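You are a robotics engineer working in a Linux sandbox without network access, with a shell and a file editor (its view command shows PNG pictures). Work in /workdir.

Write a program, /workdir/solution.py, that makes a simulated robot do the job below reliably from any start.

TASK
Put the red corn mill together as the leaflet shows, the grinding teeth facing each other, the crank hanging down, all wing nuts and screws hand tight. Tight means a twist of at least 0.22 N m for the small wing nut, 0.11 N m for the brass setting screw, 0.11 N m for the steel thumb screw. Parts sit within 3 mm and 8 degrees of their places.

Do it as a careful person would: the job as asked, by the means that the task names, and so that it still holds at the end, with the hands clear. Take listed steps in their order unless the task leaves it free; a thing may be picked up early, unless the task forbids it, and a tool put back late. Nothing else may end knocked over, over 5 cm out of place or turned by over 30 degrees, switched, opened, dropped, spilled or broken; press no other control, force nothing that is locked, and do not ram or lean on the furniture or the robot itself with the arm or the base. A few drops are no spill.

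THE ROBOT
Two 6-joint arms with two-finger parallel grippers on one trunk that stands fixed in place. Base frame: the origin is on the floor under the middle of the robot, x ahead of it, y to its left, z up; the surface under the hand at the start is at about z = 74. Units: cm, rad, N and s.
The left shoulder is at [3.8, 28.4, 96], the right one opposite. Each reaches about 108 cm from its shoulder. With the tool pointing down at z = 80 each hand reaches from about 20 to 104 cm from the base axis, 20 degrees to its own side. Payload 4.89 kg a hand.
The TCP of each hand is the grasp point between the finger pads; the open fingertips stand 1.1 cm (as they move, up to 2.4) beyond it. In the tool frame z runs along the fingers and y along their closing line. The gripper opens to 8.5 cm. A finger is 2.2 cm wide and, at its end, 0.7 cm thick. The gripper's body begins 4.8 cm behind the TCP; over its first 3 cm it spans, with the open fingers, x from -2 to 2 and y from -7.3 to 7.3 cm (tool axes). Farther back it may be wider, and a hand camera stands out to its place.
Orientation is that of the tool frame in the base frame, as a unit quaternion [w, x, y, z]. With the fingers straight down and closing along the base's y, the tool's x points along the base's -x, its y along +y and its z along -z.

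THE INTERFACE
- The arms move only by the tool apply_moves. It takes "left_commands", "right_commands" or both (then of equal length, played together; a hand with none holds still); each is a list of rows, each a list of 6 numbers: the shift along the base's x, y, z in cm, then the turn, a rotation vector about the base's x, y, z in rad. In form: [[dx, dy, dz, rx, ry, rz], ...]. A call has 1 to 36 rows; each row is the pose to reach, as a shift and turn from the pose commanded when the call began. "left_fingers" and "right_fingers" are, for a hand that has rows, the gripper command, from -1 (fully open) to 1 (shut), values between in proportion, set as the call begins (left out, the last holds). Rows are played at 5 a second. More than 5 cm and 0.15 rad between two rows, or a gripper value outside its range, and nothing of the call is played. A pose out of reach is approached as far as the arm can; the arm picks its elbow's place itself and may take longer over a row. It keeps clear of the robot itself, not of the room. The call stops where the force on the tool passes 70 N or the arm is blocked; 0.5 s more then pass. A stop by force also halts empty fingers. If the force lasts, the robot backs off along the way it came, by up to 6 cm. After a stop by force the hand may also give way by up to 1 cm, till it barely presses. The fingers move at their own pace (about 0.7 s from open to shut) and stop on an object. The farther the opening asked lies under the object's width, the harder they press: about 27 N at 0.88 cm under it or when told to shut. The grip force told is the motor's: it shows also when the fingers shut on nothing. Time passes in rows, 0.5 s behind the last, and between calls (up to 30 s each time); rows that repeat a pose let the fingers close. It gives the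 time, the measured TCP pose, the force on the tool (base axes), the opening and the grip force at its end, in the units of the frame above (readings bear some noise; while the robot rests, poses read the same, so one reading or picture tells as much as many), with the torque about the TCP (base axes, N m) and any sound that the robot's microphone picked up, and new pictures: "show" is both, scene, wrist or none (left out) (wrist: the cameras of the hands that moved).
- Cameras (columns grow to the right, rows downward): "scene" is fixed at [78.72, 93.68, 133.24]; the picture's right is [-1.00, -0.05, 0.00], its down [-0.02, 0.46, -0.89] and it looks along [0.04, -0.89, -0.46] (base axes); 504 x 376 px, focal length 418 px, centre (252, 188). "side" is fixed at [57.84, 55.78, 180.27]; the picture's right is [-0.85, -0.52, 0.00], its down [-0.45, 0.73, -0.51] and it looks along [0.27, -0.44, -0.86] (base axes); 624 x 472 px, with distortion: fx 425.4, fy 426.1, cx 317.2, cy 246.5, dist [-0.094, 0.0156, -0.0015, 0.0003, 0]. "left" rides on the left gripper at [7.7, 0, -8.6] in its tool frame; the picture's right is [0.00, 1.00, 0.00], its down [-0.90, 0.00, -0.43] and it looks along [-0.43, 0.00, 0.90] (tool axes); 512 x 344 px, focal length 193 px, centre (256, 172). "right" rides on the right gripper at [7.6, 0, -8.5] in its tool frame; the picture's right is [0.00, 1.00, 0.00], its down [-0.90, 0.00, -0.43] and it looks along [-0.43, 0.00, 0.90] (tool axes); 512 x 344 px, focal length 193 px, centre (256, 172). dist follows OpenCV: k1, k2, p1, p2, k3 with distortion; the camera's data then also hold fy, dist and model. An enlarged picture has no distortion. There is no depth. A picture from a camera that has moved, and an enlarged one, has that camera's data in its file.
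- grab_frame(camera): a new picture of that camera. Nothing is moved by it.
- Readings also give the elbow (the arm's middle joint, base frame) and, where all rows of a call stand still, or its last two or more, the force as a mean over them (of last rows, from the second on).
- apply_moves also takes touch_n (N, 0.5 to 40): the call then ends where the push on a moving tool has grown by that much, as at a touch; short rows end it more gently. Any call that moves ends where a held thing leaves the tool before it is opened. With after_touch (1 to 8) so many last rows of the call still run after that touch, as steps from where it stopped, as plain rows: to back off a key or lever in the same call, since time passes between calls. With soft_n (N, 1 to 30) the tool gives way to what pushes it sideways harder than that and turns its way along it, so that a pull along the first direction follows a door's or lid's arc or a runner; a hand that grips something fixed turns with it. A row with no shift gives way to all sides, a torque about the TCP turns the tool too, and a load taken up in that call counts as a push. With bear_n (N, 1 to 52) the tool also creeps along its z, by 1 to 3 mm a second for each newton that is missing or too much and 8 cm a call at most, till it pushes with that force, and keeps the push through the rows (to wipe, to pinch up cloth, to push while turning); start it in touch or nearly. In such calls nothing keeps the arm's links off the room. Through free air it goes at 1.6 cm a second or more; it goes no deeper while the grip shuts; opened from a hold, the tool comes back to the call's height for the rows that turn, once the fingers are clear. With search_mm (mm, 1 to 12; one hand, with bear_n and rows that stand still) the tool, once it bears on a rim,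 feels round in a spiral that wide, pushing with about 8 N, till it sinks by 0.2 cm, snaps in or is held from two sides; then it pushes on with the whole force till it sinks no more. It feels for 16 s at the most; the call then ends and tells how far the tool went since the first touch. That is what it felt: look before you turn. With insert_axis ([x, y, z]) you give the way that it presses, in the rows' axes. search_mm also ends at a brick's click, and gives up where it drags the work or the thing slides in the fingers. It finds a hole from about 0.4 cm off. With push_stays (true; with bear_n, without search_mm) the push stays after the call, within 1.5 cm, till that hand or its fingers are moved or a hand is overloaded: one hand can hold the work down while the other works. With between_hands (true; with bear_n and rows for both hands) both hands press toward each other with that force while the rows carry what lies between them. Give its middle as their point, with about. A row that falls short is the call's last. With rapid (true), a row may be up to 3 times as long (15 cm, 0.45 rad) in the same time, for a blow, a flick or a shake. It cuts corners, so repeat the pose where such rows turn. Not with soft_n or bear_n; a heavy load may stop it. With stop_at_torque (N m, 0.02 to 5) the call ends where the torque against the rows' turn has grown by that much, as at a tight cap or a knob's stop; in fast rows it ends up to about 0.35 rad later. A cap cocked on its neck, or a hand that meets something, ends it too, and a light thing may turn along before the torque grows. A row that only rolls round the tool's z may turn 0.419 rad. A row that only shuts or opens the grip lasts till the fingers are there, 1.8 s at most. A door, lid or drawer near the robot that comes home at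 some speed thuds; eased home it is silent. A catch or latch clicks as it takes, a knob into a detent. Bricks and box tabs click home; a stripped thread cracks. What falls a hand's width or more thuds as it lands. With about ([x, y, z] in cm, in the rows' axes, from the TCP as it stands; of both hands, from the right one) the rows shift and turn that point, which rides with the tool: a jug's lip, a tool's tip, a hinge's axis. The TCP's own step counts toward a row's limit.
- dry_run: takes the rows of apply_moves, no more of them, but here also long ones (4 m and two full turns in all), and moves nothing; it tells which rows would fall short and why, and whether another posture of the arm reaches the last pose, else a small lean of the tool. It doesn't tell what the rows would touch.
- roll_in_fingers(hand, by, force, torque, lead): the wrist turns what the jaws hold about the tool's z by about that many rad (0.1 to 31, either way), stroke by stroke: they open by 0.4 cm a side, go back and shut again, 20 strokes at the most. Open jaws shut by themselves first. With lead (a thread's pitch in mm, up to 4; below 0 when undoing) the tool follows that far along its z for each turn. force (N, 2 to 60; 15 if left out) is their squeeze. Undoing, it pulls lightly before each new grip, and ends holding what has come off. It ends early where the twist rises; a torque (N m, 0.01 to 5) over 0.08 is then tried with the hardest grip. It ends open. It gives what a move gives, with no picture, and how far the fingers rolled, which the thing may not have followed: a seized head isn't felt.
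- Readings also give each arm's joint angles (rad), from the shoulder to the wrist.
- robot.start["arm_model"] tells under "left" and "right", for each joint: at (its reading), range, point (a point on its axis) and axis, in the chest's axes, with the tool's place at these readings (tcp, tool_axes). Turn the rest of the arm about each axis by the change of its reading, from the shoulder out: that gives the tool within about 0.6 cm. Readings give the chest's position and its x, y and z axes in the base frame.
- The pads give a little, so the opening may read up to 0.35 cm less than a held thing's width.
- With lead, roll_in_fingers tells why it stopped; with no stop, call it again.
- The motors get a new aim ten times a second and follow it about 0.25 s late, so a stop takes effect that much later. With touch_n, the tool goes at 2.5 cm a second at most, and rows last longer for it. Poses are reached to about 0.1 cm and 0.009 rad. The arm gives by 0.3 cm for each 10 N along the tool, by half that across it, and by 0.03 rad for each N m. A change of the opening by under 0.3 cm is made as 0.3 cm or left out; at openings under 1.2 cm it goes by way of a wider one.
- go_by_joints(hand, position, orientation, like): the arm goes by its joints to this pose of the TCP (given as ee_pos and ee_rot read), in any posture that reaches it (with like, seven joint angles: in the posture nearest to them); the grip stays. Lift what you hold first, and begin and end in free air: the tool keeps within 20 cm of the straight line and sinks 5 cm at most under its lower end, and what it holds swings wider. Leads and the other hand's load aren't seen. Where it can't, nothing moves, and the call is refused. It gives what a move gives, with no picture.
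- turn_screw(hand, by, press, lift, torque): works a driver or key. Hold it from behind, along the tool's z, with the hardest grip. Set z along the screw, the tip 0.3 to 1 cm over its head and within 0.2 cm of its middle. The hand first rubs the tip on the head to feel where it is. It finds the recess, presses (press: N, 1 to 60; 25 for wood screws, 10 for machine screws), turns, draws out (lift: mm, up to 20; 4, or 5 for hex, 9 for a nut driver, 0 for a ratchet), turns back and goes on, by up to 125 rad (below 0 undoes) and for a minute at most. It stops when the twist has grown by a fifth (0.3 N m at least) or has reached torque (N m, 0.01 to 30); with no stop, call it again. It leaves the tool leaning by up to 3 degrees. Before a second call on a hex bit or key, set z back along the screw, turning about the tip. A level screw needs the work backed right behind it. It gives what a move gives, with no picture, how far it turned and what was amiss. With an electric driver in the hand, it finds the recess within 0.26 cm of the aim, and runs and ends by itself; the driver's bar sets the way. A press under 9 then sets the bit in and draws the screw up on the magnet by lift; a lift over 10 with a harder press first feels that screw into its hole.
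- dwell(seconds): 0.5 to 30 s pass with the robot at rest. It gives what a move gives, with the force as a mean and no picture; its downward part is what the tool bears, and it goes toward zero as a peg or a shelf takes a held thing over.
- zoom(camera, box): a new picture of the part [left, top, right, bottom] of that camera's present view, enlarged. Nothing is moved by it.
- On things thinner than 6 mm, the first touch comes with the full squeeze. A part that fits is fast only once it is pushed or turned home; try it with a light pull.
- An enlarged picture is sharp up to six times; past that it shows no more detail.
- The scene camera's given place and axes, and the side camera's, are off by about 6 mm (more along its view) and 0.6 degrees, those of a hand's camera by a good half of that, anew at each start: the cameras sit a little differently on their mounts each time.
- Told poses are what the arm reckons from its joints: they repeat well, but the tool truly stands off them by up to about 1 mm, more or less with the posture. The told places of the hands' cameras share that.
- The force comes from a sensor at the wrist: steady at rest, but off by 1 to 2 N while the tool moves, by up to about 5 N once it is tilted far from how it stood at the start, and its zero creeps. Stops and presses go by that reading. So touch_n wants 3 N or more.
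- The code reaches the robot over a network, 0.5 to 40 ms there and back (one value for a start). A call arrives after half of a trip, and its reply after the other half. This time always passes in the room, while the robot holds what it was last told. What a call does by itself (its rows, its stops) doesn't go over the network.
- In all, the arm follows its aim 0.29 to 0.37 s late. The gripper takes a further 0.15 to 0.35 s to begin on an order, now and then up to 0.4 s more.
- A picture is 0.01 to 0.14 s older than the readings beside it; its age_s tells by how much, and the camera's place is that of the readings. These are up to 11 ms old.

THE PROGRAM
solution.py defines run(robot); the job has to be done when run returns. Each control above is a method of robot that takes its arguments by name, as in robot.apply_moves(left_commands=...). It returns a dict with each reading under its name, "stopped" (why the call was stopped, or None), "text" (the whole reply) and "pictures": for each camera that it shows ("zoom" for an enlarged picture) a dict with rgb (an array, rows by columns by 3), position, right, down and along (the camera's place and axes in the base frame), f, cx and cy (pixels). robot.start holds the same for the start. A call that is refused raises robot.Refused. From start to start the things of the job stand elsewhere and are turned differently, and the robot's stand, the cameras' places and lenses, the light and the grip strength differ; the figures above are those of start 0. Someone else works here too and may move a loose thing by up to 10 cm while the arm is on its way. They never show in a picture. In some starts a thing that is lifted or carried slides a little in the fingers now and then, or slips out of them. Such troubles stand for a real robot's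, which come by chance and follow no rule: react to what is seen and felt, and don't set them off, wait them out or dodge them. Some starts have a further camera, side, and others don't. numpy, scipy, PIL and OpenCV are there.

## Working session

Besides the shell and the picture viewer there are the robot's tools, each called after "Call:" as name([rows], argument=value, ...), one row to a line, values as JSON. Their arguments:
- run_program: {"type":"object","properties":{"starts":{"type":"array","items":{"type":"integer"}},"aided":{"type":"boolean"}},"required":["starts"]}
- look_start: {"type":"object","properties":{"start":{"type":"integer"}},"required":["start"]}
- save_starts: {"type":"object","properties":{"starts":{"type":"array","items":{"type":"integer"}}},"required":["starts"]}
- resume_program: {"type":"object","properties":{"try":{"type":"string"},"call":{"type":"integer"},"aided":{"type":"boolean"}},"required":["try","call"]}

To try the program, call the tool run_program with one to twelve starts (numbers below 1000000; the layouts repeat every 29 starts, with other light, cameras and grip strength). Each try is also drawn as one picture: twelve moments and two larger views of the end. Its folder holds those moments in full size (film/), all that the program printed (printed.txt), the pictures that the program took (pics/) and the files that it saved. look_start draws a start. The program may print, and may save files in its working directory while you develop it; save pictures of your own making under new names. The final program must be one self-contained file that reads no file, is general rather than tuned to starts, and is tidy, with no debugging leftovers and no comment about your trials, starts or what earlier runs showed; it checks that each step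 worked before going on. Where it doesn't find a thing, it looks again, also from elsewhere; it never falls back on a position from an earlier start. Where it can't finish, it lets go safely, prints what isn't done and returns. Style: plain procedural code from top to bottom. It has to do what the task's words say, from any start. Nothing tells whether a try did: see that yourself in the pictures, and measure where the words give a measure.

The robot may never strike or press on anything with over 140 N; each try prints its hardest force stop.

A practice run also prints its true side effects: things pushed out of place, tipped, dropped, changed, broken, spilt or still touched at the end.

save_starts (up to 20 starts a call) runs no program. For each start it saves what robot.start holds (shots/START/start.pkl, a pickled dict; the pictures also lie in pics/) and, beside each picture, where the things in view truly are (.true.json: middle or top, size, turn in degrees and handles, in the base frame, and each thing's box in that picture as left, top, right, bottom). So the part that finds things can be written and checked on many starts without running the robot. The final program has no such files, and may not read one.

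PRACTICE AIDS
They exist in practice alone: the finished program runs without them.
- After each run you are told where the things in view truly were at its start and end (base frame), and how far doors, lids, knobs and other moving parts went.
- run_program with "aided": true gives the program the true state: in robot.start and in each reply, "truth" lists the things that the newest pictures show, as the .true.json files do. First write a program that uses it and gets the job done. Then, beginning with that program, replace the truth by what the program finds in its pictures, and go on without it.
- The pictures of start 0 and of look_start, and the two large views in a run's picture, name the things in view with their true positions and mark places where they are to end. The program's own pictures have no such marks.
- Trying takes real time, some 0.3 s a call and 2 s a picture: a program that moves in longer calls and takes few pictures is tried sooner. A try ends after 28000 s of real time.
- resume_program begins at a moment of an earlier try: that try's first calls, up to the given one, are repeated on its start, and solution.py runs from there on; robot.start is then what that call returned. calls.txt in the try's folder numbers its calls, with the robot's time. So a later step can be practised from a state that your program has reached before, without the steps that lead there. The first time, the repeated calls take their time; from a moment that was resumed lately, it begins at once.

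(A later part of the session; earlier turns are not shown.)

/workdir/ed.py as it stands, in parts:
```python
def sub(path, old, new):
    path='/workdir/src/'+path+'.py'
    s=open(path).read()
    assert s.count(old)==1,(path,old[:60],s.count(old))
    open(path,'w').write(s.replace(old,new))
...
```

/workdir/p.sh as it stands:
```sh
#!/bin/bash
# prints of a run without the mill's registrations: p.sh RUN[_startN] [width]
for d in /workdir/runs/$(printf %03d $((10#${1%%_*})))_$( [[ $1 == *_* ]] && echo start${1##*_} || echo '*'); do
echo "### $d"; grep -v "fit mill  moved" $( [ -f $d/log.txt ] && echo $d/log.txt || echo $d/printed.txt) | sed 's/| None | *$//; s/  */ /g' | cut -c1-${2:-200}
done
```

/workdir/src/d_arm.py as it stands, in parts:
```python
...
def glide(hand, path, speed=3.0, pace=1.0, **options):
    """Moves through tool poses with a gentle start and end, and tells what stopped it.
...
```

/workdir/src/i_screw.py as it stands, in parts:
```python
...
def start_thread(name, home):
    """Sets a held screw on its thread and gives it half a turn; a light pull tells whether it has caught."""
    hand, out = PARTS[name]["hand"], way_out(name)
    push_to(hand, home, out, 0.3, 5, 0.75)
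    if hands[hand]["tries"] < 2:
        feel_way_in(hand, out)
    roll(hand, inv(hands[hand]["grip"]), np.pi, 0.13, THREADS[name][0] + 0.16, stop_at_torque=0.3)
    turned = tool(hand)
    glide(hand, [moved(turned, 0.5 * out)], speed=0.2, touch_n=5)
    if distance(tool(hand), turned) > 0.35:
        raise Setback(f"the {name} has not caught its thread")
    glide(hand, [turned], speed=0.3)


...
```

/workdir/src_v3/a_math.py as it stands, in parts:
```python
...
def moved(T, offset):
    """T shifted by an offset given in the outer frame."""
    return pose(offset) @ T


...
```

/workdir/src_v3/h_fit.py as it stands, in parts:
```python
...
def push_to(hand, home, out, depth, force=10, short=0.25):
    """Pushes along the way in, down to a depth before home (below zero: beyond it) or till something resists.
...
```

```bash
cd /workdir; ./p.sh 43 330
```

```text
### /workdir/runs/043_start19
 #450 fit setting screw at [91.48 24. 75.34] moved [ 0. -0.1 0.07] 0.011 found [0.84 0.54] [189]
 #453 fit setting screw at [91.56 24.11 75.28] moved [ 0.08 0.11 -0.06] 0.008 found [0.73 0.87 0.51] [190]
 #455 fit setting screw at [91.57 24.1 75.28] moved [ 0.01 -0.01 0. ] 0.007 found [0.74 0.62] [191]
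 #456 close left setting screw w=0.56 of 0.56 tries 2 grip [0. 0. 5.] [3.14 0. 0. ] z [-0.01 -0. -1. ]
 #463 fit setting screw off seat [ 0.01 3.19 -0.14] [0.036 0.399 0.008] moved [-0.04 0.07 -0.03] 0.003 found [0.91 0.49 0.44] [193]
 #466 fit setting screw off seat [ 0.03 2.09 -0.08] [0.041 0.406 0.012] moved [-0.05 0.06 -0.02] 0.011 found [0.91 0.47 0.46] [195]
home [85.4 9. 90.8] [ 1.58 0.31 -0.3 ] [85.436 9.021 90.756]
 #468 t=1009 l p [85.41 9.72 90.55] F [5.4, 6.2, 0.2] T [-0.12, 0.05, -0.62] w 0.56 41.6 | stopped in row 12 (left hand): the force on the tool changed by as much as was asked; the commanded pose now lies on the row's line, as far along as the tool got
 #469 t=1015 l p [85.44 9.62 90.48] F [4.7, 1.4, -4.7] T [0.1, 0.03, -0.25] w 0.56 42.0 | 
 #470 t=1016 l p [85.44 9.62 90.47] F [3.4, 0.9, -1.4] T [0.11, 0.02, -0.46] w 0.56 41.9 | stopped in row 4 (left hand): the force on the tool changed by as much as was asked; the commanded pose now lies on the row's line, as far along as the tool got
 #471 t=1018 l p [85.43 9.62 90.46] F [5.9, 4.5, 2.9] T [0.06, 0.03, -0.48] w 0.56 42.1 | 
```

```bash
cd /workdir; cp -r src src_v4; python3 - <<'EOF'
from ed import *
sub('i_screw', '''    push_to(hand, home, out, 0.3, 5, 0.75)
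''', '''    glide(hand, [moved(home, 0.85 * out)], speed=0.2, touch_n=5)
    push_to(hand, home, out, 0.3, 5, 0.75)
''')
EOF
cat src/a_math.py src/b_solid.py src/c_things.py
```

```text
from functools import cache
from itertools import chain, product

import cv2
import numpy as np
from scipy.ndimage import minimum_filter1d
from scipy.optimize import least_squares
from scipy.sparse.csgraph import dijkstra
from scipy.spatial import ConvexHull, cKDTree
from scipy.spatial.transform import Rotation

X, Y, Z = np.eye(3)


# ---------------------------------------------------------------- poses (4 x 4 matrices, cm)

def vec(*values):
    return np.array(values, float)


def unit(v):
    v = np.asarray(v, float)
    return v / np.maximum(np.linalg.norm(v, axis=-1, keepdims=True), 1e-12)


def grid(low, high, step):
    lines = [np.arange(a, b + 1e-6, step) for a, b in zip(low, high)]
    return np.stack(np.meshgrid(*lines), -1).reshape(-1, len(low))


def pose(place=(0, 0, 0), turn=(0, 0, 0)):
    T = np.eye(4)
    T[:3, :3] = cv2.Rodrigues(vec(*turn))[0]
    T[:3, 3] = place
    return T


def shift(x=0.0, y=0.0, z=0.0):
    return pose((x, y, z))


def spin(axis, angle):
    return pose(turn=np.asarray(axis, float) * angle)


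def turns(axis, count):
    return [spin(axis, 2 * np.pi * k / count) for k in range(count)]


def aim(place, z, x):
    """The pose at a place with its z along one direction and its x toward another."""
    z = unit(z)
    x = unit(x - z * np.dot(x, z))
    T = np.eye(4)
    T[:3] = np.c_[x, np.cross(z, x), z, place]
    return T


def inv(T):
    return np.linalg.inv(T)


def apply(T, points):
    return np.asarray(points, float) @ T[:3, :3].T + T[:3, 3]


def turn_of(T):
    return Rotation.from_matrix(T[:3, :3]).as_rotvec()


def moved(T, offset):
    """T shifted by an offset given in the outer frame."""
    return pose(offset) @ T


def back(T, way):
    """T drawn back along its own z."""
    return T @ shift(z=-way)


def distance(a, b):
    return float(np.linalg.norm(a[:3, 3] - b[:3, 3]))


def angle(a, b):
    return float(np.linalg.norm(turn_of(inv(a) @ b)))


def between(a, b, share):
    """The pose that share of the way from a to b."""
    T = a @ pose(turn=turn_of(inv(a) @ b) * share)
    T[:3, 3] = a[:3, 3] + (b - a)[:3, 3] * share
    return T



# ---------------------------------------------------------------- solids and their outlines

def loft(outlines, heights, axis):
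    """A solid through flat outlines that are stacked along axis 0, 1 or 2."""
    rings = np.array([np.c_[o, np.full(len(o), h)] for o, h in zip(outlines, heights)])
    return rings[..., [[2, 0, 1], [0, 2, 1], [0, 1, 2]][axis]]


def lathe(axis, *profile, sides=32):
    """A turned solid from (radius, height) pairs; a negative radius is half the side of a square."""
    a = np.arange(sides) * 2 * np.pi / sides
    circle = np.c_[np.cos(a), np.sin(a)]
    square = circle / np.abs(circle).max(1, keepdims=True)
    return loft([circle * r if r >= 0 else square * -r for r, _ in profile], [h for _, h in profile], axis)


def rod(axis, radius, low, high, sides=32):
    return lathe(axis, (0, low), (radius, low), (radius, high), (0, high), sides=sides)


def prism(axis, outline, low, high):
    outline = np.asarray(outline, float)
    middle = np.broadcast_to(outline.mean(0), outline.shape)
    return loft([middle, outline, outline, middle], [low, low, high, high], axis)


def block(x, y, z):
    return prism(2, [(x[0], y[0]), (x[1], y[0]), (x[1], y[1]), (x[0], y[1])], *z)


def mirrored(solid, axis=0):
    return [solid, solid * np.where(np.arange(3) == axis, -1, 1)]


def shape(*solids):
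    """Triangles, edges with the normals of the two faces that meet there, and points all over the surface."""
    triangles, edges = [], []
    for s in solids:
        n = np.roll(s, -1, 1)
        triangles += [np.stack([s[:-1], n[:-1], n[1:]], 2), np.stack([s[:-1], n[1:], s[1:]], 2)]
        normal = unit(np.cross(n[1:] - s[:-1], s[1:] - n[:-1]))
        padded = np.concatenate([normal[-1:], normal, normal[:1]])
        first = 0 if np.allclose(s[0], s[-1]) else 1
        edges += [np.stack([s, n, padded[:-1], padded[1:]], 2)[first:-1],
                  np.stack([s[:-1], s[1:], np.roll(normal, 1, 1), normal], 2)]
    triangles = np.concatenate([t.reshape(-1, 3, 3) for t in triangles])
    edges = np.concatenate([e.reshape(-1, 4, 3) for e in edges])
    area = np.linalg.norm(np.cross(triangles[:, 1] - triangles[:, 0], triangles[:, 2] - triangles[:, 0]), axis=1)
    chance = np.random.default_rng(0)
    picked = triangles[chance.choice(len(area), int(area.sum() * 6), p=area / area.sum())]
    points = np.r_[triangles.reshape(-1, 3), (picked * chance.dirichlet([0.5] * 3, len(picked))[..., None]).sum(1)]
    points = points[np.unique(np.round(points / 0.45), axis=0, return_index=True)[1]]
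    return {"triangles": triangles[area > 1e-6], "edges": edges, "points": points}


def pixels(picture, points):
    """Pixel places of points given in the camera's frame."""
    return points[..., :2] / np.maximum(points[..., 2:], 0.5) * picture["f"] + picture["centre"]


def hidden(points, triangles, slack=0.06):
    """Which points (camera frame) lie behind one of the triangles."""
    a, b, c = triangles[triangles[:, :, 2].max(1) > 0].transpose(1, 0, 2)
    planes = np.stack([np.cross(b, c), np.cross(c, a), np.cross(a, b)])
    volume = (a * planes[0]).sum(1)
    planes = (planes / np.where(np.abs(volume) < 1e-9, 1e-9, volume)[:, None]).astype(np.float32)
    behind = []
    for rays in np.array_split(points.astype(np.float32), len(points) // 50 + 1):
        u, v, w = rays @ planes[0].T, rays @ planes[1].T, rays @ planes[2].T
        beyond = u + v + w > 1 + slack / np.linalg.norm(rays, axis=1)[:, None]
        behind.append(((u > 0) & (v > 0) & (w > 0) & beyond).any(1))
    return np.concatenate(behind)


def outline(picture, form, seen, blockers=(), gap=4.0, margin=3):
    """Points on the edges of a shape that show in a picture, and the edges' directions (shape's frame).

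    seen is the shape's pose in the camera's frame; blockers are (shape, seen) pairs that may hide it."""
    a, b, n1, n2 = form["edges"].transpose(1, 0, 2)
    sight = unit((a + b) / 2 - inv(seen)[:3, 3])
    rim = (n1 * sight).sum(1) * (n2 * sight).sum(1) < 0
    sharp = np.abs((n1 * n2).sum(1)) < 0.8
    span = np.linalg.norm(pixels(picture, apply(seen, b)) - pixels(picture, apply(seen, a)), axis=1)
    ends = np.cumsum(np.minimum(span, 600) * (rim | sharp))
    marks = np.arange(gap / 2, ends[-1], gap)
    k = np.searchsorted(ends, marks)
    share = (ends[k] - marks) / np.minimum(span[k], 600)
    points = a[k] + share[:, None] * (b - a)[k]
    q = apply(seen, points)
    at = pixels(picture, q)
    keep = (q[:, 2] > 1) & (at > margin).all(1) & (at < picture["size"] - 1 - margin).all(1)
    normal = unit(np.cross(sight[k], (b - a)[k])) @ seen[:3, :3].T * 0.004
    if keep.any():
        solid = np.concatenate([apply(T, f["triangles"]) for f, T in [(form, seen), *blockers]])
        corners = pixels(picture, solid)
        solid = solid[(corners.max(1) > at[keep].min(0)).all(1) & (corners.min(1) < at[keep].max(0)).all(1)
                      & (solid[..., 2].min(1) < q[:, 2].max())]
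        keep[keep] = ~(hidden((q + normal)[keep], solid) & hidden((q - normal)[keep], solid))
    return points[keep], unit(b - a)[k][keep]


def edge_frames(picture, seen, points, directions):
    """Pixel places of outline points and the unit normals of the outline there."""
    at = pixels(picture, apply(seen, points))
    along = unit(pixels(picture, apply(seen, points + 0.01 * directions)) - at)
    return at, along[:, ::-1] * (1, -1)


def edge_offsets(picture, at, normal, reach):
    """How far along each normal the likeliest colour edge lies (pixels), and how strong it is."""
    n = int(np.ceil(reach)) + 2
    steps = np.arange(-n, n + 1.0)
    grid = (at[:, None, None] + steps[:, None, None] * normal[:, None, None]
            + np.arange(-2.0, 3)[:, None] * (normal[:, ::-1] * (1, -1))[:, None, None])
    grid = grid.reshape(len(at), -1, 2).astype(np.float32)
    colour = cv2.remap(picture["image"], grid, None, cv2.INTER_LINEAR, borderMode=cv2.BORDER_REPLICATE)
    colour = colour.reshape(len(at), len(steps), 5, 3).mean(2)
    g = np.linalg.norm(colour[:, 2:] - colour[:, :-2], axis=2)
    left, mid, right = g[:, :-2], g[:, 1:-1], g[:, 2:]
    merit = (mid >= left) * (mid > right) * mid / (mid + 8) * np.exp(-(steps[2:-2] / reach) ** 2)
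    rows, best = np.arange(len(at)), merit.argmax(1)
    left, mid, right = left[rows, best], mid[rows, best], right[rows, best]
    fine = np.clip(0.5 * (right - left) / np.maximum(2 * mid - left - right, 1e-6), -0.5, 0.5)
    return steps[2:-2][best] + fine, mid * (merit.max(1) > 0)


def prepared(raw):
    """A picture in Lab colours, with its lens data."""
    lab = cv2.cvtColor(np.asarray(raw["rgb"], np.float32) / 255, cv2.COLOR_RGB2Lab)
    image = cv2.GaussianBlur(lab * np.float32([1, 1.2, 1.2]), (0, 0), 0.9)
    return {"image": image, "size": vec(*image.shape[1::-1]), "f": float(raw["f"]),
            "centre": vec(raw["cx"], raw["cy"]) - 0.5, "maps": {}}


# ---------------------------------------------------------------- the mill's parts, each in its own frame

def body_solids():
    """The origin is on the mill's axis in the spigot's face; y points out of the front and z up."""
    return [lathe(1, (0, -9), (2.04, -9), (2.04, -0.16), (2.2, 0), (2.3, 0), (2.4, -0.1), (2.4, -0.8), (3.09, -0.8),
                  (3.09, -1.41), (2.69, -1.41), (2.69, -10.8), (1.5, -12), (1.29, -13.6), (0.87, -13.6),
                  (0.87, -11.6), (0, -11.6)),
            lathe(2, (2.7, 0), (2.7, 5.19), (2.27, 5.19), (2.27, 1.8), (0, 1.8)) + (0, -6.3, 0),
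            *mirrored(block((2.6, 6.35), (-1.94, -1.02), (-0.856, 0.856))),
            *mirrored(lathe(1, (0, -1.02), (0.743, -1.02), (0.743, 4), (0.3, 4), (0.3, 5.57), (0.22, 5.65), (0, 5.65),
                            sides=24) + (5.6, 0, 0)),
            prism(2, [(-0.35, -0.8), (0.35, -0.8), (0.35, -0.16), (0.2, 0), (-0.2, 0), (-0.35, -0.16)], 2.3, 2.71),
            lathe(2, (-0.59, 2.5), (-0.59, 4), (-0.41, 4), (-0.41, 5.45), (-0.28, 5.8), (0, 5.8), sides=8)
            + (0, -2.31, 0),
            rod(2, 1.5, -10, -2.3) + (0, -6.3, 0),
            block((-4.75, 4.75), (-11.21, -1.39), (-15.5, -14.63))]


def ring_solids():
    a = np.linspace(0.193, 2 * np.pi - 0.193, 34)
    circle = np.c_[np.sin(a), np.cos(a)]
    bore, mouth = (np.r_[[(0.47, 2.81)], circle * r, [(-0.47, 2.81)]] for r in (2.45, 2.55))
    rim = np.r_[[(0.05, 1)], circle, [(-0.05, 1)]] * 4.09
    return [loft([mouth, rim, rim, bore, bore, mouth], [0, 0, 0.69, 0.69, 0.1, 0], 1)]


def auger_solids():
    turns = np.linspace(0, 4.25, 103)[:, None]
    radius, side = vec(1.11, 1.99, 1.99, 1.11), vec(-0.31, -0.2, 0.2, 0.31)
    flights = np.stack([radius * np.sin(2 * np.pi * turns), -9.7 + 2.15 * turns + side,
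                        radius * np.cos(2 * np.pi * turns)], -1)
    return [flights, lathe(1, (0, -17.35), (-0.32, -17.35), (-0.563, -16.75), (-0.563, -14.55), (0.8, -14.55),
                           (0.8, -11.32), (1.11, -11.32), (1.99, -10.43), (1.99, -10.13), (1.21, -10.13),
                           (1.21, -0.34), (1.99, -0.34), (1.99, 0), (-0.804, 0), (-0.804, 1.56), (-0.52, 2.12),
                           (0.5, 2.12), (0.5, 3.34), (0.4, 3.44), (0, 3.44))]


def guard_solids():
    a = np.linspace(-1.048, 1.048, 9)[:, None]
    radius, side = vec(4.49, 4.8, 4.8, 4.49), vec(1.19, 1.19, 3.8, 3.8)
    arch = np.stack([radius * np.sin(a), side + 0 * a, radius * np.cos(a) - 4], -1)
    first, last = (np.broadcast_to(end.mean(0), (1, 4, 3)) for end in arch[[0, -1]])
    return [np.concatenate([first, arch, last]),
            lathe(2, (-0.418, 0), (-0.754, 0), (-0.754, 1.6), (-0.418, 1.6), (-0.418, 0), sides=8),
            block((-0.59, 0.59), (0.754, 1.21), (0.62, 1.15)), block((-0.49, 0.49), (1.21, 3.58), (0.78, 2.96))]


def screw_solids(half_head, shank, boss):
    head = half_head + [(-x, z) for x, z in half_head[::-1]]
    return [lathe(2, (0, 0.08), (shank - 0.09, 0.08), (shank, 0.3), (shank, 1.65), (boss, 1.65), (boss - 0.04, 1.93),
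                  (boss - 0.2, 2.22), (0, 2.22), sides=24),
            prism(1, head, -0.28, 0.28)]


NUT = shape(lathe(2, (0.32, 0), (0.84, 0), (0.7, 1), (0.32, 1), (0.32, 0), sides=24),
            *mirrored(prism(1, [(0.5, 0.05), (1.7, 0.8), (1.7, 1.7), (1.19, 1.9), (0.5, 0.98)], -0.227, 0.227)))
SOCKET = shape(rod(2, 1.1, -0.2, 1.8))
SHAPES = {
    "mill": shape(*body_solids()),
    "ring": shape(*ring_solids()),
    "auger": shape(*auger_solids()),
    "disc": shape(lathe(1, (-0.83, 0), (4.09, 0), (4.09, 0.69), (1.59, 0.69), (1.59, 2.02), (-0.83, 2.02), (-0.83, 0))),
    "thimble": shape(lathe(2, (0, 1.32), (0.53, 1.32), (0.53, 0.1), (0.64, 0), (1, 0), (1, 1.5), (0.78, 1.62),
                           (0, 1.62))),
    "yoke": shape(lathe(1, (0.4, -0.51), (1.08, -0.51), (1.08, 0.9), (0.4, 0.9), (0.4, -0.51)),
                  *mirrored(lathe(1, (0.49, -0.5), (1.09, -0.5), (1.09, 0.5), (0.49, 0.5), (0.49, -0.5)) + (5.6, 0, 0)),
                  *mirrored(block((0.8, 4.8), (-0.454, 0.454), (-0.7, 0.7)))),
    "first wing nut": NUT,
    "second wing nut": NUT,
    "setting screw": shape(*screw_solids([(0.69, 2.13), (2, 2.65), (2, 3.62), (1.5, 4)], 0.38, 0.75)),
    "collar": shape(lathe(2, (0.827, 0), (1.39, 0), (1.39, 0.9), (0.9, 0.9), (0.827, 0.82), (0.827, 0))),
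    "crank": shape(lathe(1, (-0.585, -1.1), (1.4, -1.1), (1.4, 1.1), (-0.585, 1.1), (-0.585, -1.1)),
                   lathe(2, (0.785, 1), (0.785, 2.19), (0.3, 2.19), (0.3, 1), sides=24),
                   prism(1, [(-0.89, -1), (0.89, -1), (0.62, -12.7), (-0.62, -12.7)], -0.4, 0.4),
                   lathe(1, (0, -0.4), (1.1, -0.4), (1.41, -0.9), (1.41, -7.5), (0.9, -7.92), (0, -7.92), sides=24)
                   + (0, 0, -12)),
    "thumb screw": shape(*screw_solids([(0.58, 2.07), (1.4, 2.62), (1.4, 3.62), (0.9, 4)], 0.3, 0.69)),
    "guard": shape(*guard_solids()),
    "hopper": shape(lathe(2, (1.77, 0), (2.16, 0), (2.16, 1.75), (2.69, 1.75), (6.25, 9.3), (6.14, 10.76),
                          (5.83, 10.76), (5.83, 9.3), (2.33, 1.95), (1.77, 1.95), (1.77, 0))),
    "cover": shape(lathe(2, (0, 0), (5.45, 0), (5.45, 0.76), (6.5, 0.76), (6.5, 1.5), (1.25, 1.7), (1.25, 3.8),
                         (0.96, 4.1), (0, 4.1))),
    "board": shape(block((-19.85, 5.95), (-17.65, 8.1), (-16.5, -15.5)),
                   lathe(2, (4.2, -14.63), (2.2, -13), (1.5, -10)) + (0, -6.3, 0),
                   *[rod(2, 0.7, -14.6, -14.05, sides=8) + (x, y, 0) for x in (-3.8, 3.8) for y in (-10.2, -2.4)]),
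    "backdrop": shape(prism(1, [(10, -16.5), (10.2, -16.5), (25.2, 11), (25, 11)], -3, 55)),
    "ring holder": shape(block((-3.05, 3.05), (-0.7, -0.05), (-4.1, -2.3)),
                         block((-3.05, 3.05), (0.85, 1.45), (-4.1, -2.3))),
    "disc holder": shape(block((-3.05, 3.05), (-0.7, -0.1), (-4.1, -2.35)),
                         block((-3.05, 3.05), (0.8, 1.45), (-4.1, -2.35)),
                         block((-14.4, 14), (-11.95, 11.3), (-5.1, -4.1)),
                         *[block((x, x + 2), (y, y + 0.7), (-4.1, -3.1)) for x in (-0.25, 5.3) for y in (-8.7, -6.8)],
                         *[rod(2, 0.25, -4.1, -3.5, sides=8) + (11, y, 0) for y in (2.6, 8.45)]),
    "auger holder": shape(*[s for y in ((-9.85, -8.7), (-1.95, -0.65))
                            for s in mirrored(block((1.7, 2.8), y, (-2.8, -1.1)))]),
    "guard holder": shape(block((-0.6, 0.6), (-0.6, 0.6), (-2.05, 0)), rod(2, 0.35, 0, 1.7, sides=8)),
    "setting screw holder": SOCKET,
    "thumb screw holder": SOCKET,
}

FORWARD, BACKWARD = spin(X, -np.pi / 2), spin(X, np.pi / 2)
SEATS = {  # in the mill's frame and in the leaflet's order
    "ring": shift(y=-0.8),
    "auger": shift(y=-0.03),
    "disc": shift(y=0.12),
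    "thimble": shift(y=2.15) @ FORWARD,
    "yoke": shift(y=4.46),
    "first wing nut": shift(-5.6, 4.95) @ FORWARD,
    "second wing nut": shift(5.6, 4.95) @ FORWARD,
    "setting screw": shift(y=3.77) @ FORWARD,
    "collar": shift(y=-13.6) @ BACKWARD,
    "crank": shift(y=-15.65),
    "thumb screw": shift(0, -15.65, 0.56),
    "guard": shift(0, -2.31, 4),
    "hopper": shift(0, -6.3, 3.44),
    "cover": shift(0, -6.3, 13.44),
}

LAID_OUT = {  # how the parts stand on a flat top or in their holders, the most distinct ones first
    "hopper": shift(),
    "cover": shift(),
    "crank": shift(z=1.4) @ spin(Y, np.pi / 2),
    "auger": shift(z=2.8),
    "ring": shift(z=4.05),
    "disc": shift(z=4.1),
    "guard": shift(z=2.05),
    "yoke": shift(z=1.1),
    "collar": shift(),
    "thimble": shift(),
    "thumb screw": shift(z=0.2),
    "setting screw": shift(z=0.2),
    "first wing nut": shift(),
    "second wing nut": shift(),
}
CARRIERS = {"setting screw": "yoke", "thumb screw": "crank", "cover": "hopper"}

link = {}       # the robot, the table's height, the first pictures, and the tool poses of the grips tried so far
readings = {}   # its latest readings
where = {}      # the poses of the things that have been found, in the base frame
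hands = {}      # for each hand: the pose commanded, where its camera sits, and what it holds in which way


class Setback(Exception):
    """A step did not go as it should."""


class NoWay(Setback):
    """A hand cannot get to where it should."""


def points_of(name):
    return apply(where[name], SHAPES[name]["points"])


def middle_of(name, T):
    return apply(T, SHAPES[name]["points"].mean(0))


@cache
def radius_of(name):
    points = SHAPES[name]["points"]
    return np.linalg.norm(points - points.mean(0), axis=1).max()


def seat_of(name):
    """Where a part belongs, going by the part that carries it."""
    carrier = CARRIERS.get(name)
    return (where[carrier] @ inv(SEATS[carrier]) if carrier else where["mill"]) @ SEATS[name]
```

```bash
cd /workdir; cat src/e_see.py src/f_find.py
```

```text
# ---------------------------------------------------------------- looking and measuring

def told_pose(raw):
    return aim(raw["position"], raw["along"], raw["right"])


def camera(hand):
    return tool(hand) @ hands[hand]["mount"] @ hands[hand]["lens"]


@cache
def gripper_shape(opening, boxes=10):
    return shape(*[solid for box in gripper_boxes(opening)[:boxes] for solid in mirrored(block(*box), 1)])


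def plain_view(hand, points):
    """Where points show in a hand's plain picture, and that picture's size."""
    plain = link["robot"].start["pictures"][hand]
    size = vec(*plain["rgb"].shape[1::-1])
    lens = {"f": plain["f"], "centre": vec(plain["cx"], plain["cy"])}
    return np.clip(pixels(lens, apply(inv(camera(hand)), points)), 0, size), size


def enlarged(hand, corner, size):
    return call("zoom", camera=hand, box=np.r_[corner, corner + size].tolist())["pictures"]["zoom"]


def as_picture(hand, raw):
    grippers = [(gripper_shape(round(width(h) + 0.1, 1), 7 if h == hand else 10), inv(camera(hand)) @ tool(h))
                for h in hands]
    return {**prepared(raw), "hand": hand, "told": told_pose(raw), "grippers": grippers}


def snapshot(hand, points):
    """An enlarged picture of what a hand's camera sees round some points."""
    at, size = plain_view(hand, points)
    half = size * np.clip((np.ptp(at, axis=0) / size).max() / 2 + 0.025, 1 / 12, 0.5)
    middle = np.clip((at.min(0) + at.max(0)) / 2, half, size - half)
    return as_picture(hand, enlarged(hand, middle - half, 2 * half))


def panorama(hand):
    """A large picture of what a hand's camera sees above the gripper's body, joined from four-fold enlargements."""
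    tile = vec(*link["robot"].start["pictures"][hand]["rgb"].shape[1::-1]) / 4
    tiles = [[enlarged(hand, tile * (column, row), tile) for column in range(4)] for row in range(3)]
    return as_picture(hand, {**tiles[0][0], "rgb": np.vstack([np.hstack([t["rgb"] for t in row]) for row in tiles])})


def eye(picture):
    return picture["told"] @ hands[picture["hand"]]["lens"]


def blockers(picture, name):
    """The fingers and the other things that could hide a part of a thing, with their poses in the camera's frame."""
    view = inv(eye(picture))
    return picture["grippers"] + [(SHAPES[thing], view @ T) for thing, T in where.items()
                                  if thing not in (name, "backdrop")]


def nudge(x):
    return pose(x[:3], x[3:6])


def edge_odds(image, scale):
    """For eight directions, how much likelier than round about an edge lies at each pixel, in 64ths."""
    image = cv2.resize(image, None, fx=scale, fy=scale, interpolation=cv2.INTER_AREA)
    gx, gy = cv2.Sobel(image, -1, 1, 0) / 4, cv2.Sobel(image, -1, 0, 1) / 4
    xx, xy, yy = (gx * gx).sum(2), (gx * gy).sum(2), (gy * gy).sum(2)
    strength, direction = 64 * (xx + yy) / (xx + yy + 30), np.arctan2(2 * xy, xx - yy) / 2
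    cross = cv2.getStructuringElement(cv2.MORPH_CROSS, (3, 3))
    maps = (cv2.dilate(strength * np.cos(direction - np.float32(k * np.pi / 8)) ** 12, cross) for k in range(8))
    return np.pad([np.rint(m - 0.7 * cv2.blur(m, (21, 21))).astype(np.int8) for m in maps], ((0, 0), (1, 1), (1, 1)))


def edge_maps(picture, slack):
    """The odds of edges within slack pixels, less those that belong to known things, and the maps' scale."""
    scale = 2 ** -max(0, np.round(2 * np.log2(slack / 2)) / 2)
    if scale not in picture["maps"]:
        picture["maps"][scale] = edge_odds(picture["image"], scale)
        if "known" in picture:
            picture["maps"][scale] -= np.maximum(edge_odds(picture["known"], scale), 0)
    return picture["maps"][scale], scale


def slopes_of(points, frame):
    """How points move with each of three shifts along and three turns about a frame's axes (6 x points x 3)."""
    axes = frame[:3, :3].T[:, None]
    return np.r_[np.broadcast_to(axes, (3, *points.shape)), np.cross(axes, points - frame[:3, 3])]


def match(picture, name, T, frame, changes, step, hiders=()):
    """How well a thing's outline lies on a picture's edges, to within about step, for many changes of its pose."""
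    view = inv(eye(picture))
    per_cm = picture["f"] / max(apply(view @ T, SHAPES[name]["points"])[:, 2].mean(), 3)
    points, directions = outline(picture, SHAPES[name], view @ T, hiders, max(2, 0.5 * step * per_cm), margin=-500)
    if len(points) < 8:
        return np.zeros(len(changes))
    some = np.linspace(0, len(points) - 1, min(len(points), 80)).astype(int)
    normal = edge_frames(picture, view @ T, points[some], directions[some])[1]
    bins = np.round(np.arctan2(normal[:, 1], normal[:, 0]) * 8 / np.pi).astype(np.int32) % 8
    maps, scale = edge_maps(picture, 0.7 * step * per_cm)
    seen = apply(view @ T, points[some])
    x, y, z = np.float32(changes) @ np.float32(slopes_of(seen, view @ frame).transpose(2, 0, 1)) + np.float32(seen.T[:, None])
    z = np.float32(picture["f"] * scale) / np.maximum(z, 1)
    middle = np.float32((picture["centre"] + 0.5) * scale + 1)
    column = np.clip(x * z + middle[0], 0, maps.shape[2] - 1).astype(np.int32)
    row = np.clip(y * z + middle[1], 0, maps.shape[1] - 1).astype(np.int32)
    return maps.ravel()[(bins * maps.shape[1] + row) * maps.shape[2] + column].sum(1) / 64 / (len(some) + 8)


def home_in(name, placed, frame, pictures, spread):
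    """Tries many changes of a pose in ever narrower boxes; gives the best one and how well it matches."""
    chance, x, box = np.random.default_rng(1), np.zeros(6), 2.5 * spread
    sway = np.linalg.norm(slopes_of(apply(placed(x), SHAPES[name]["points"]), frame), axis=2).mean(1)
    hiders = [blockers(picture, name) for picture in pictures]
    while True:
        step = max((box * sway).max() / 3.5, 0.09)
        changes = np.r_[np.zeros((1, 6)), chance.triangular(-1, 0, 1, (4000, 6)) * box * 1.3]
        scores = np.mean([match(picture, name, placed(x), moved(frame, frame[:3, :3] @ x[:3]), changes, step, hidden_by)
                          for picture, hidden_by in zip(pictures, hiders)], 0)
        best = (scores - 0.003 * (((x + changes) / spread) ** 2).sum(1)).argmax()
        x = x + changes[best]
        if step < 0.1:
            return x, scores[best]
        box = np.minimum(box, 0.6 * (box * sway).max() / sway)


def measure(name, guess, pictures, spread, frame=None):
    """Finds the pose near a guess at which a thing's outline lies best on the pictures' edges.

    spread tells how far off the guess may be along and about the frame's axes. Also gives the share of the outline
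    that is found in each picture, and how well it matches over all."""
    frame, spread = guess if frame is None else frame, vec(*spread)

    def placed(x):
        return frame @ nudge(x) @ inv(frame) @ guess

    x, score = home_in(name, placed, frame, pictures, spread)
    sags = np.repeat([0.0013 * distance(eye(picture), guess) for picture in pictures], 2) * (len(pictures) > 1) + 1e-5
    x, stiffness = np.r_[x, 0 * sags], np.r_[spread, sags] ** -2
    for search in (0.12, 0.08, 0.05, 0.03, 0.01, 0.01):
        matrix, pull, found = np.diag(stiffness), -x * stiffness, []
        for k, picture in enumerate(pictures):
            view = shift(*x[6 + 2 * k:8 + 2 * k]) @ inv(eye(picture))
            seen = view @ placed(x)
            points, directions = outline(picture, SHAPES[name], seen, blockers(picture, name))
            if len(points) < 12:
                found.append(0.4)
                continue
            at, normal = edge_frames(picture, seen, points, directions)
            points = apply(seen, points)
            reach_px = max(2, search * picture["f"] / points[:, 2].mean())
            offset, strength = edge_offsets(picture, at, normal, reach_px)
            moves = np.zeros((len(x), *points.shape))
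            moves[:6] = slopes_of(points, view @ moved(frame, frame[:3, :3] @ x[:3]))
            moves[6 + 2 * k:8 + 2 * k] = np.eye(2, 3)[:, None]
            slopes = ((pixels(picture, points + 1e-4 * moves) - at) * normal).sum(2) / 1e-4
            weight = strength ** 2 / (strength ** 2 + 16) / (1 + (2.5 * offset / reach_px) ** 2) ** 2 / 4
            matrix += (slopes * weight) @ slopes.T
            pull += slopes @ (weight * offset)
            found.append((np.sum((np.abs(offset) < 1.3) & (strength > 2)) + 2) / (len(points) + 5))
        x = x + np.linalg.solve(matrix, pull)
    return placed(x), found, score


def view_poses(hand, point, direction, away, sides):
    """Tool poses from which the camera sees a point along a direction, above the fingers."""
    lens = hands[hand]["mount"] @ hands[hand]["lens"]
    place = vec(*point) - unit(direction) * away
    return [aim(place, direction, np.cross(direction, side)) @ spin(X, -0.2) @ inv(lens) for side in sides]


def go_to_any(hand, targets, later=()):
    """Travels to the first of some tool poses that is within reach and clear of everything."""
    around = surroundings(hand, later=later)
    for target in targets:
        q = reach(hand, target)
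        if q is not None and clearance(hand, q, width(hand), around, load_points(hand)) > 1.5:
            way = free_way(hand, target)
            if way:
                return follow(hand, way)
    raise NoWay(f"the {hand} hand finds no place to look from")


def unhidden(name, place):
    """The share of a thing that no other thing hides from a place."""
    others = [apply(T, SHAPES[thing]["triangles"]) for thing, T in where.items() if thing not in (name, "backdrop")]
    view = inv(aim(place, where[name][:3, 3] - place, X + Y))
    points = points_of(name)
    return 1 - hidden(apply(view, points[::len(points) // 40 + 1]), apply(view, np.concatenate(others)), 0.3).mean()


def look_at(hand, name, across=0 * Z, along=0 * Z, margin=0.0):
    """A picture of a thing from where it shows well, if possible across one line of sight and along another."""
    middle, options = middle_of(name, where[name]), []
    for turn in turns(Z, 12):
        for slope in (0.45, 0.8, 1.8):
            direction = apply(turn, unit((1, 0, -slope)))
            score = (2 * unhidden(name, middle - direction * 20) + 0.2 * direction[0] - 0.3 * (slope < 0.5)
                     - (direction @ across) ** 2 + (direction @ along) ** 2)
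            options += [(score - 0.04 * away, direction, away + radius_of(name)) for away in (15, 22, 30)]
    options.sort(key=lambda option: -option[0])
    go_to_any(hand, (T for _, direction, away in options for T in view_poses(hand, middle, direction, away, [-Z, Z])))
    return snapshot(hand, np.concatenate([points_of(name) + margin * corner for corner in grid([-1] * 3, [1] * 3, 2)]))


# ---------------------------------------------------------------- finding things

TABLE = vec(60, -58), vec(110, 48)  # the corners of the part of the table that the hands can work on
STATIONS = [((84, 6), (0.45, -0.3, -1), 58), ((92, 14), (0.2, -0.1, -1), 49)]  # the point seen, the way, how far


@cache
def rests(name):
    """The poses in which a part can lie still on a flat top, and the one in which it is laid out."""
    middle = middle_of(name, shift())
    faces = ConvexHull(SHAPES[name]["triangles"].reshape(-1, 3) - middle).equations
    steady = ((-faces[:, :3] * faces[:, 3:]) @ faces[:, :3].T + faces[:, 3]).max(1) < 0.01
    alike = turns(PARTS[name]["axis"], 72) if name in NEARLY_ROUND else PARTS[name]["turns"]
    poses = [LAID_OUT[name]]
    for face in sorted(faces[steady], key=lambda face: -face[3]):
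        T = inv(aim(middle - face[:3] * face[3], -face[:3], X + 0.6 * Y + 0.3 * Z))
        if not any(abs(T[2, 3] - U[2, 3]) < 0.4 and (T @ turn)[2, :3] @ U[2, :3] > 0.97
                   for U in poses for turn in alike):
            poses.append(T)
    return poses


def turned_round(name, poses):
    """Resting poses in steps round the vertical."""
    return [turn @ T for T in poses
            for turn in turns(Z, 1 if name in NEARLY_ROUND and abs(T[2, :3] @ PARTS[name]["axis"]) > 0.99 else 36)]


@cache
def tumbled(name):
    """Poses in which a part is turned every which way and just touches a flat top."""
    poses = [pose(turn=turn) for turn in Rotation.random(500, random_state=0).as_rotvec()]
    return [moved(T, -apply(T, SHAPES[name]["points"])[:, 2].min() * Z) for T in poses]


def coarseness(name):
    return np.clip(radius_of(name) / 11, 0.25, 0.9)


def candidates(name, poses, pictures, low, high, heights=(0, 1)):
    """The likeliest poses of a thing that rests in one of some ways over a rectangle of the table, best first."""
    step, count = coarseness(name), np.ceil((high - low) / 26.1)
    cell = (high - low) / count
    changes = np.concatenate([np.pad(grid(-cell / 2, cell / 2, step), ((0, 0), (0, 4))) + (0, 0, z, 0, 0, 0)
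                              for z in heights]).astype(np.float32)
    options = []
    for middle in low + (grid((0, 0), count - 1, 1) + 0.5) * cell:
        for rest in poses:
            T = moved(rest, (*middle - middle_of(name, rest)[:2], link["table"]))
            scores = np.mean([match(picture, name, T, shift(), changes, step) for picture in pictures], 0)
            for _ in range(3):
                best = scores.argmax()
                options.append((scores[best], moved(T, changes[best, :3])))
                scores[np.abs(changes[:, 0] - changes[best, 0]) + np.abs(changes[:, 1] - changes[best, 1]) < 2.5] = -1
    return [T for _, T in sorted(options, key=lambda option: -option[0])]


def near(name, poses, pictures, place, fineness):
    """The likeliest poses of a part that rests in one of some ways round a place, on the table or on other things."""
    reach_out, height = 2.5 + radius_of(name) / 5, place[2] - link["table"]
    lowest = max(height - radius_of(name) - 1, 0) * (height > 8)
    heights = np.arange(lowest, max(height, 2) + 0.5, max(fineness, coarseness(name)))
    return candidates(name, poses, pictures, place[:2] - reach_out, place[:2] + reach_out, heights)


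def best_fits(name, guesses, pictures, tilt=0.02, count=8):
    """Measures the first few guesses that differ and are not where other things are. The best fit comes first."""
    step, tried, fits = coarseness(name), [], []
    others = [points_of(thing) for thing in where if thing in (*SEATS, "mill") and thing != name]
    taken = cKDTree(np.concatenate([np.zeros((1, 3)), *others]))
    for T in guesses:
        free = np.mean(taken.query(apply(T, SHAPES[name]["points"]), distance_upper_bound=1)[0] < 0.35) < 0.2
        if free and all(distance(T, U) > 1.5 * step or angle(T, U) > 0.3 for U in tried):
            tried.append(T)
            spread = (step / 2, step / 2, step / 2 + tilt, tilt, tilt, max(tilt, 0.06))
            fits.append(measure(name, T, pictures, spread, pose(middle_of(name, T))))
            if len(fits) == count:
                break
    return sorted(fits, key=lambda fit: -fit[2])


def spot(name, poses, pictures):
    return best_fits(name, candidates(name, turned_round(name, poses), pictures, *TABLE), pictures)


def overview(station):
    """Pictures of the table from both hands, which stand at a pair of stations with their fingers open."""
    point, direction, away = station
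    for hand, side in SIDE.items():
        point_here = vec(point[0], point[1] * side, link["table"])
        go_to_any(hand, (T for farther in (0, -5, 5) for T in view_poses(
            hand, point_here, vec(*direction) * (1, side, 1), away + farther, [-X, side * Y, -side * Y])))
        set_fingers(hand, 8.5)
    return [panorama(hand) for hand in hands]


def note_known(picture, earlier):
    """Notes what is known in a picture: the parts, the hands, and all that an earlier one from its place shows."""
    view, image = inv(eye(picture)), np.zeros_like(picture["image"])
    if earlier:
        corners = [(x, y, link["table"] + 1) for x in (70, 95) for y in (-20, 20)]
        at = [np.float32(pixels(p, apply(inv(eye(p)), corners))) for p in (earlier, picture)]
        image = cv2.warpPerspective(earlier["image"], cv2.getPerspectiveTransform(*at), image.shape[1::-1])
    covered = np.zeros(image.shape[:2], np.uint8)
    for form, seen in picture["grippers"] + [(SHAPES[name], view @ where[name]) for name in SEATS if name in where]:
        for triangle in pixels(picture, apply(seen, form["triangles"])):
            cv2.fillConvexPoly(covered, np.int32(triangle), 1)
    covered = cv2.dilate(covered, np.ones((15, 15))) > 0
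    image[covered] = picture["image"][covered]
    picture["known"] = image


def fresh_places(name, pictures, count):
    """The places on the table and on the mill at which the pictures agree in showing unknown edges, best first."""
    on_table = np.pad(grid(*TABLE, 0.7), ((0, 0), (0, 1)), constant_values=link["table"] + 1.5)
    mill = np.concatenate([points_of(thing)[::4] for thing in where if thing in (*SEATS, "mill")])
    places = np.r_[on_table, mill[mill[:, 2] > link["table"] + 15] + Z]
    scores = np.zeros(len(places))
    for picture in pictures:
        maps, scale = edge_maps(picture, 4)
        blur = min(radius_of(name), 5) * picture["f"] * scale / 90
        fresh = cv2.GaussianBlur(np.maximum(maps.max(0) / 64 - 0.25, 0), (0, 0), blur)
        at = np.float32(pixels(picture, apply(inv(eye(picture)), places)) * scale + 1)
        scores += np.sqrt(cv2.remap(fresh, at[None], None, cv2.INTER_LINEAR)[0])
    for _ in range(count):
        place = places[scores.argmax()]
        scores[np.linalg.norm(places - place, axis=1) < 2.5 + radius_of(name) / 2] = -1
        yield place


def suspects(name):
    """Looks over the whole table, and yields poses of unknown things that are like a part, the most like it first."""
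    pictures = [picture for station in STATIONS for picture in overview(station)]
    for picture, earlier in zip(pictures, link.get("first pictures", [None] * len(pictures))):
        note_known(picture, earlier)
    fits = []
    for place in fresh_places(name, pictures, 16):
        guesses = near(name, turned_round(name, rests(name)), pictures, place, 1)
        fits += best_fits(name, guesses, pictures, 0.04, 2)[:1]
    yield from [T for T, _, _ in sorted(fits, key=lambda fit: -fit[2])[:6]]


def with_teeth_in_front(picture, T):
    """The ring's pose, turned over if need be: on the face with the teeth the brightness flickers."""
    front = (eye(picture) - T)[:3, 3] @ T[:3, 1] > 0
    circle = np.array([apply(turn, (3.4, 0.69 * front, 0)) for turn in turns(Y, 400)])
    at = pixels(picture, apply(inv(eye(picture)) @ T, circle))
    light = cv2.remap(picture["image"][..., 0], np.float32(at[None]), None, cv2.INTER_LINEAR)[0]
    flicker = np.percentile(np.abs(light[4:] - light[:-4]) / (light[4:] + light[:-4] + 6), 40)
    return T if (flicker > 0.032) == front else T @ shift(y=0.69) @ spin(Z, np.pi)


def evidence(picture, name, T):
    """How much more of a thing's outline is found in a picture than missed."""
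    seen = inv(eye(picture)) @ T
    points, directions = outline(picture, SHAPES[name], seen, blockers(picture, name), gap=1.5)
    if not len(points):
        return 0
    offset, strength = edge_offsets(picture, *edge_frames(picture, seen, points, directions), 3)
    return np.sum(strength / (strength + 3) * np.exp(-(offset / 1.5) ** 2) - 0.35)


def best_turn(name, T, pictures, expected):
    """A part's pose, turned about its axis or over till the details fit best; in doubt, as expected."""
    singles = [measure(name, T, [picture], [0.05] * 3 + [0.01] * 3)[0] for picture in pictures]

    def merit(turn):
        likely = 15 * np.exp(50 * ((T @ turn)[:3, 2] @ expected[:3, 2] - 1))
        return likely + sum(evidence(picture, name, U @ turn) for picture, U in zip(pictures, singles))

    if name == "thimble":
        return T @ max([shift(), shift(z=1.62) @ spin(X, np.pi)], key=merit)
    return T if name in ROUND else T @ max(turns(PARTS[name]["axis"], 72), key=merit)


def closest_fit(name, guesses, pictures):
    """How clearly a part shows in close pictures near one of some guesses, and its pose."""
    fits = best_fits(name, guesses, pictures, 0.08, 16)
    fits = best_fits(name, [best_turn(name, fit[0], pictures, guesses[0]) for fit in fits[:3]], pictures, 0.03)
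    if not fits:
        return 0, None
    T = best_turn(name, max(fits, key=lambda fit: np.mean(fit[1]) + fit[2])[0], pictures, guesses[0])
    T, found, score = measure(name, T, pictures, [0.05] * 3 + [0.012] * 3)
    return np.mean(found) + score, with_teeth_in_front(pictures[0], T) if name == "ring" else T


def inspect(name, T):
    """Looks closely at where a part may be. Gives how clearly it shows there, and how it lies."""
    where[name] = T
    at_mill = near_its_seat(name)
    hand = PARTS[name]["hand"] if at_mill else "left" if T[1, 3] > 0 else "right"
    face = 1.5 * T[:3, :3] @ PARTS[name]["axis"] * (name in ("ring", "disc", "thimble"))
    margin = 1 + radius_of(name) / 6
    guesses = [T] + [moved(nearest_seat(name), way_out(name) * way)
                     for way in np.arange(0, PARTS[name]["standoff"], 0.5) if at_mill]
    try:
        park(other(hand))
        pictures = [look_at(hand, name, 0 * Z, face, margin)]
        pictures.append(look_at(hand, name, 1.3 * eye(pictures[0])[:3, 2], face, margin))
    except NoWay:
        return 0, None
    finally:
        del where[name]
    best = closest_fit(name, sorted(guesses, key=lambda U: distance(U, T)), pictures)
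    for poses in (turned_round(name, rests(name)), tumbled(name)):
        if best[0] < 1.2:
            guesses = [T, *near(name, poses, pictures, middle_of(name, T), 1 / 3)]
            best = max(best, closest_fit(name, guesses, pictures), key=lambda fit: fit[0])
    return best


def find(name, likely):
    """Inspects some likely poses of a part and then other places, till it shows clearly; else the best fit counts."""
    where.pop(name, None)
    best = 0.75, None
    for T in chain(likely, suspects(name)):
        best = max(best, inspect(name, T), key=lambda fit: fit[0])
        if best[0] > np.interp(radius_of(name), (2, 6), (1.2, 1.05)):
            break
    if best[1] is None:
        raise Setback(f"the {name} is not to be seen")
    where[name] = best[1]
    x, y, z = apply(inv(where["mill"]), points_of(name)).T
    where["backdrop"] = where["mill"] @ shift(x=np.max((x - 8 - (z + 16.5) * 0.55) * (y > -8), initial=0))


def place_mill(T):
    where.update(mill=T, board=T, backdrop=T)
    link["table"] = T[2, 3] - 16.5


def calibrate(pictures):
    """Works out the mill's pose, and how the cameras truly sit on the hands, from how the mill shows in pictures."""
    mill, points = where["mill"], SHAPES["mill"]["points"]
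    points = points[points[:, 2] > -4][::40]
    for picture in pictures:
        if "mill" not in picture:
            T, found, _ = measure("mill", mill, [picture], [0.5] * 3 + [0.015] * 3, mill @ shift(y=-4))
            picture["mill"] = pixels(picture, apply(inv(eye(picture)) @ T, points)) if found[0] > 0.55 else None
    pictures = [picture for picture in pictures if picture["mill"] is not None]
    spread = np.r_[2, 2, 2, 0.01, 0.01, 0.1, ([0.35] * 3 + [0.006] * 3) * 2, [0.04] * 3 * len(pictures)]

    def misfit(x):
        lenses = {"left": nudge(x[6:12]), "right": nudge(x[12:18])}
        errors = [pixels(p, apply(inv(moved(p["told"], sag) @ lenses[p["hand"]]) @ mill @ nudge(x), points)) - p["mill"]
                  for p, sag in zip(pictures, x[18:].reshape(-1, 3))]
        return np.r_[np.ravel(errors), x / spread]

    x = least_squares(misfit, 0 * spread, x_scale=spread).x
    hands["left"]["lens"], hands["right"]["lens"] = nudge(x[6:12]), nudge(x[12:18])
    place_mill(mill @ nudge(x))
    return [picture["hand"] for picture in pictures]


def find_mill(pictures):
    """Finds the mill in pictures of the table, and checks the cameras against it."""
    for picture in pictures:
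        fits = spot("mill", [shift(z=16.5)], [picture])
        if fits and fits[0][2] > 0.25:
            break
    else:
        raise Setback("the mill is not to be seen")
    place_mill(fits[0][0])
    calibrate(pictures)
    views, body = list(pictures), points_of("mill")
    sights = [((0.8, -0.5, -0.8), -Y), ((0.1, -0.35, -1), -X), ((0.25, -1, -0.55), Y), ((0.5, -0.7, -0.55), Z)]
    for hand, side in SIDE.items():
        for direction, up in np.array(sights) * (1, side, 1):
            go_to_any(hand, [T for away in (24, 28, 33)
                             for T in view_poses(hand, apply(where["mill"], (0, -4, 1)), direction, away, [up, Z, -X])])
            views.append(snapshot(hand, body[body[:, 2] > where["mill"][2, 3] - 4]))
        park(hand)
    if min(map(calibrate(views).count, hands)) < 3:
        raise Setback("the mill does not show clearly")


def note_holder(name):
    """A part that stands as it does in its holder tells where that holder is."""
    level = np.abs((where[name] - moved(LAID_OUT[name], (link["table"] + 1) * Z))[2]).max() < 0.4
    if level and name + " holder" in SHAPES:
        where[name + " holder"] = where[name]


def survey():
    """Finds the mill and all its parts, and keeps the pictures to compare later ones with."""
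    where.clear()
    high, near_by = (overview(station) for station in STATIONS)
    find_mill(high)
    for name, rest in LAID_OUT.items():
        fits = spot(name, [rest], high)
        if fits and fits[0][2] > 0.25:
            where[name] = fits[0][0]
            note_holder(name)
    for name, rest in LAID_OUT.items():
        if name not in where:
            find(name, [T for T, _, _ in spot(name, [rest], high + near_by)[:3]])
        elif name == "ring":
            find(name, [where[name]])
        note_holder(name)
    link["first pictures"] = [{**picture, "maps": {}} for picture in high + near_by]
```

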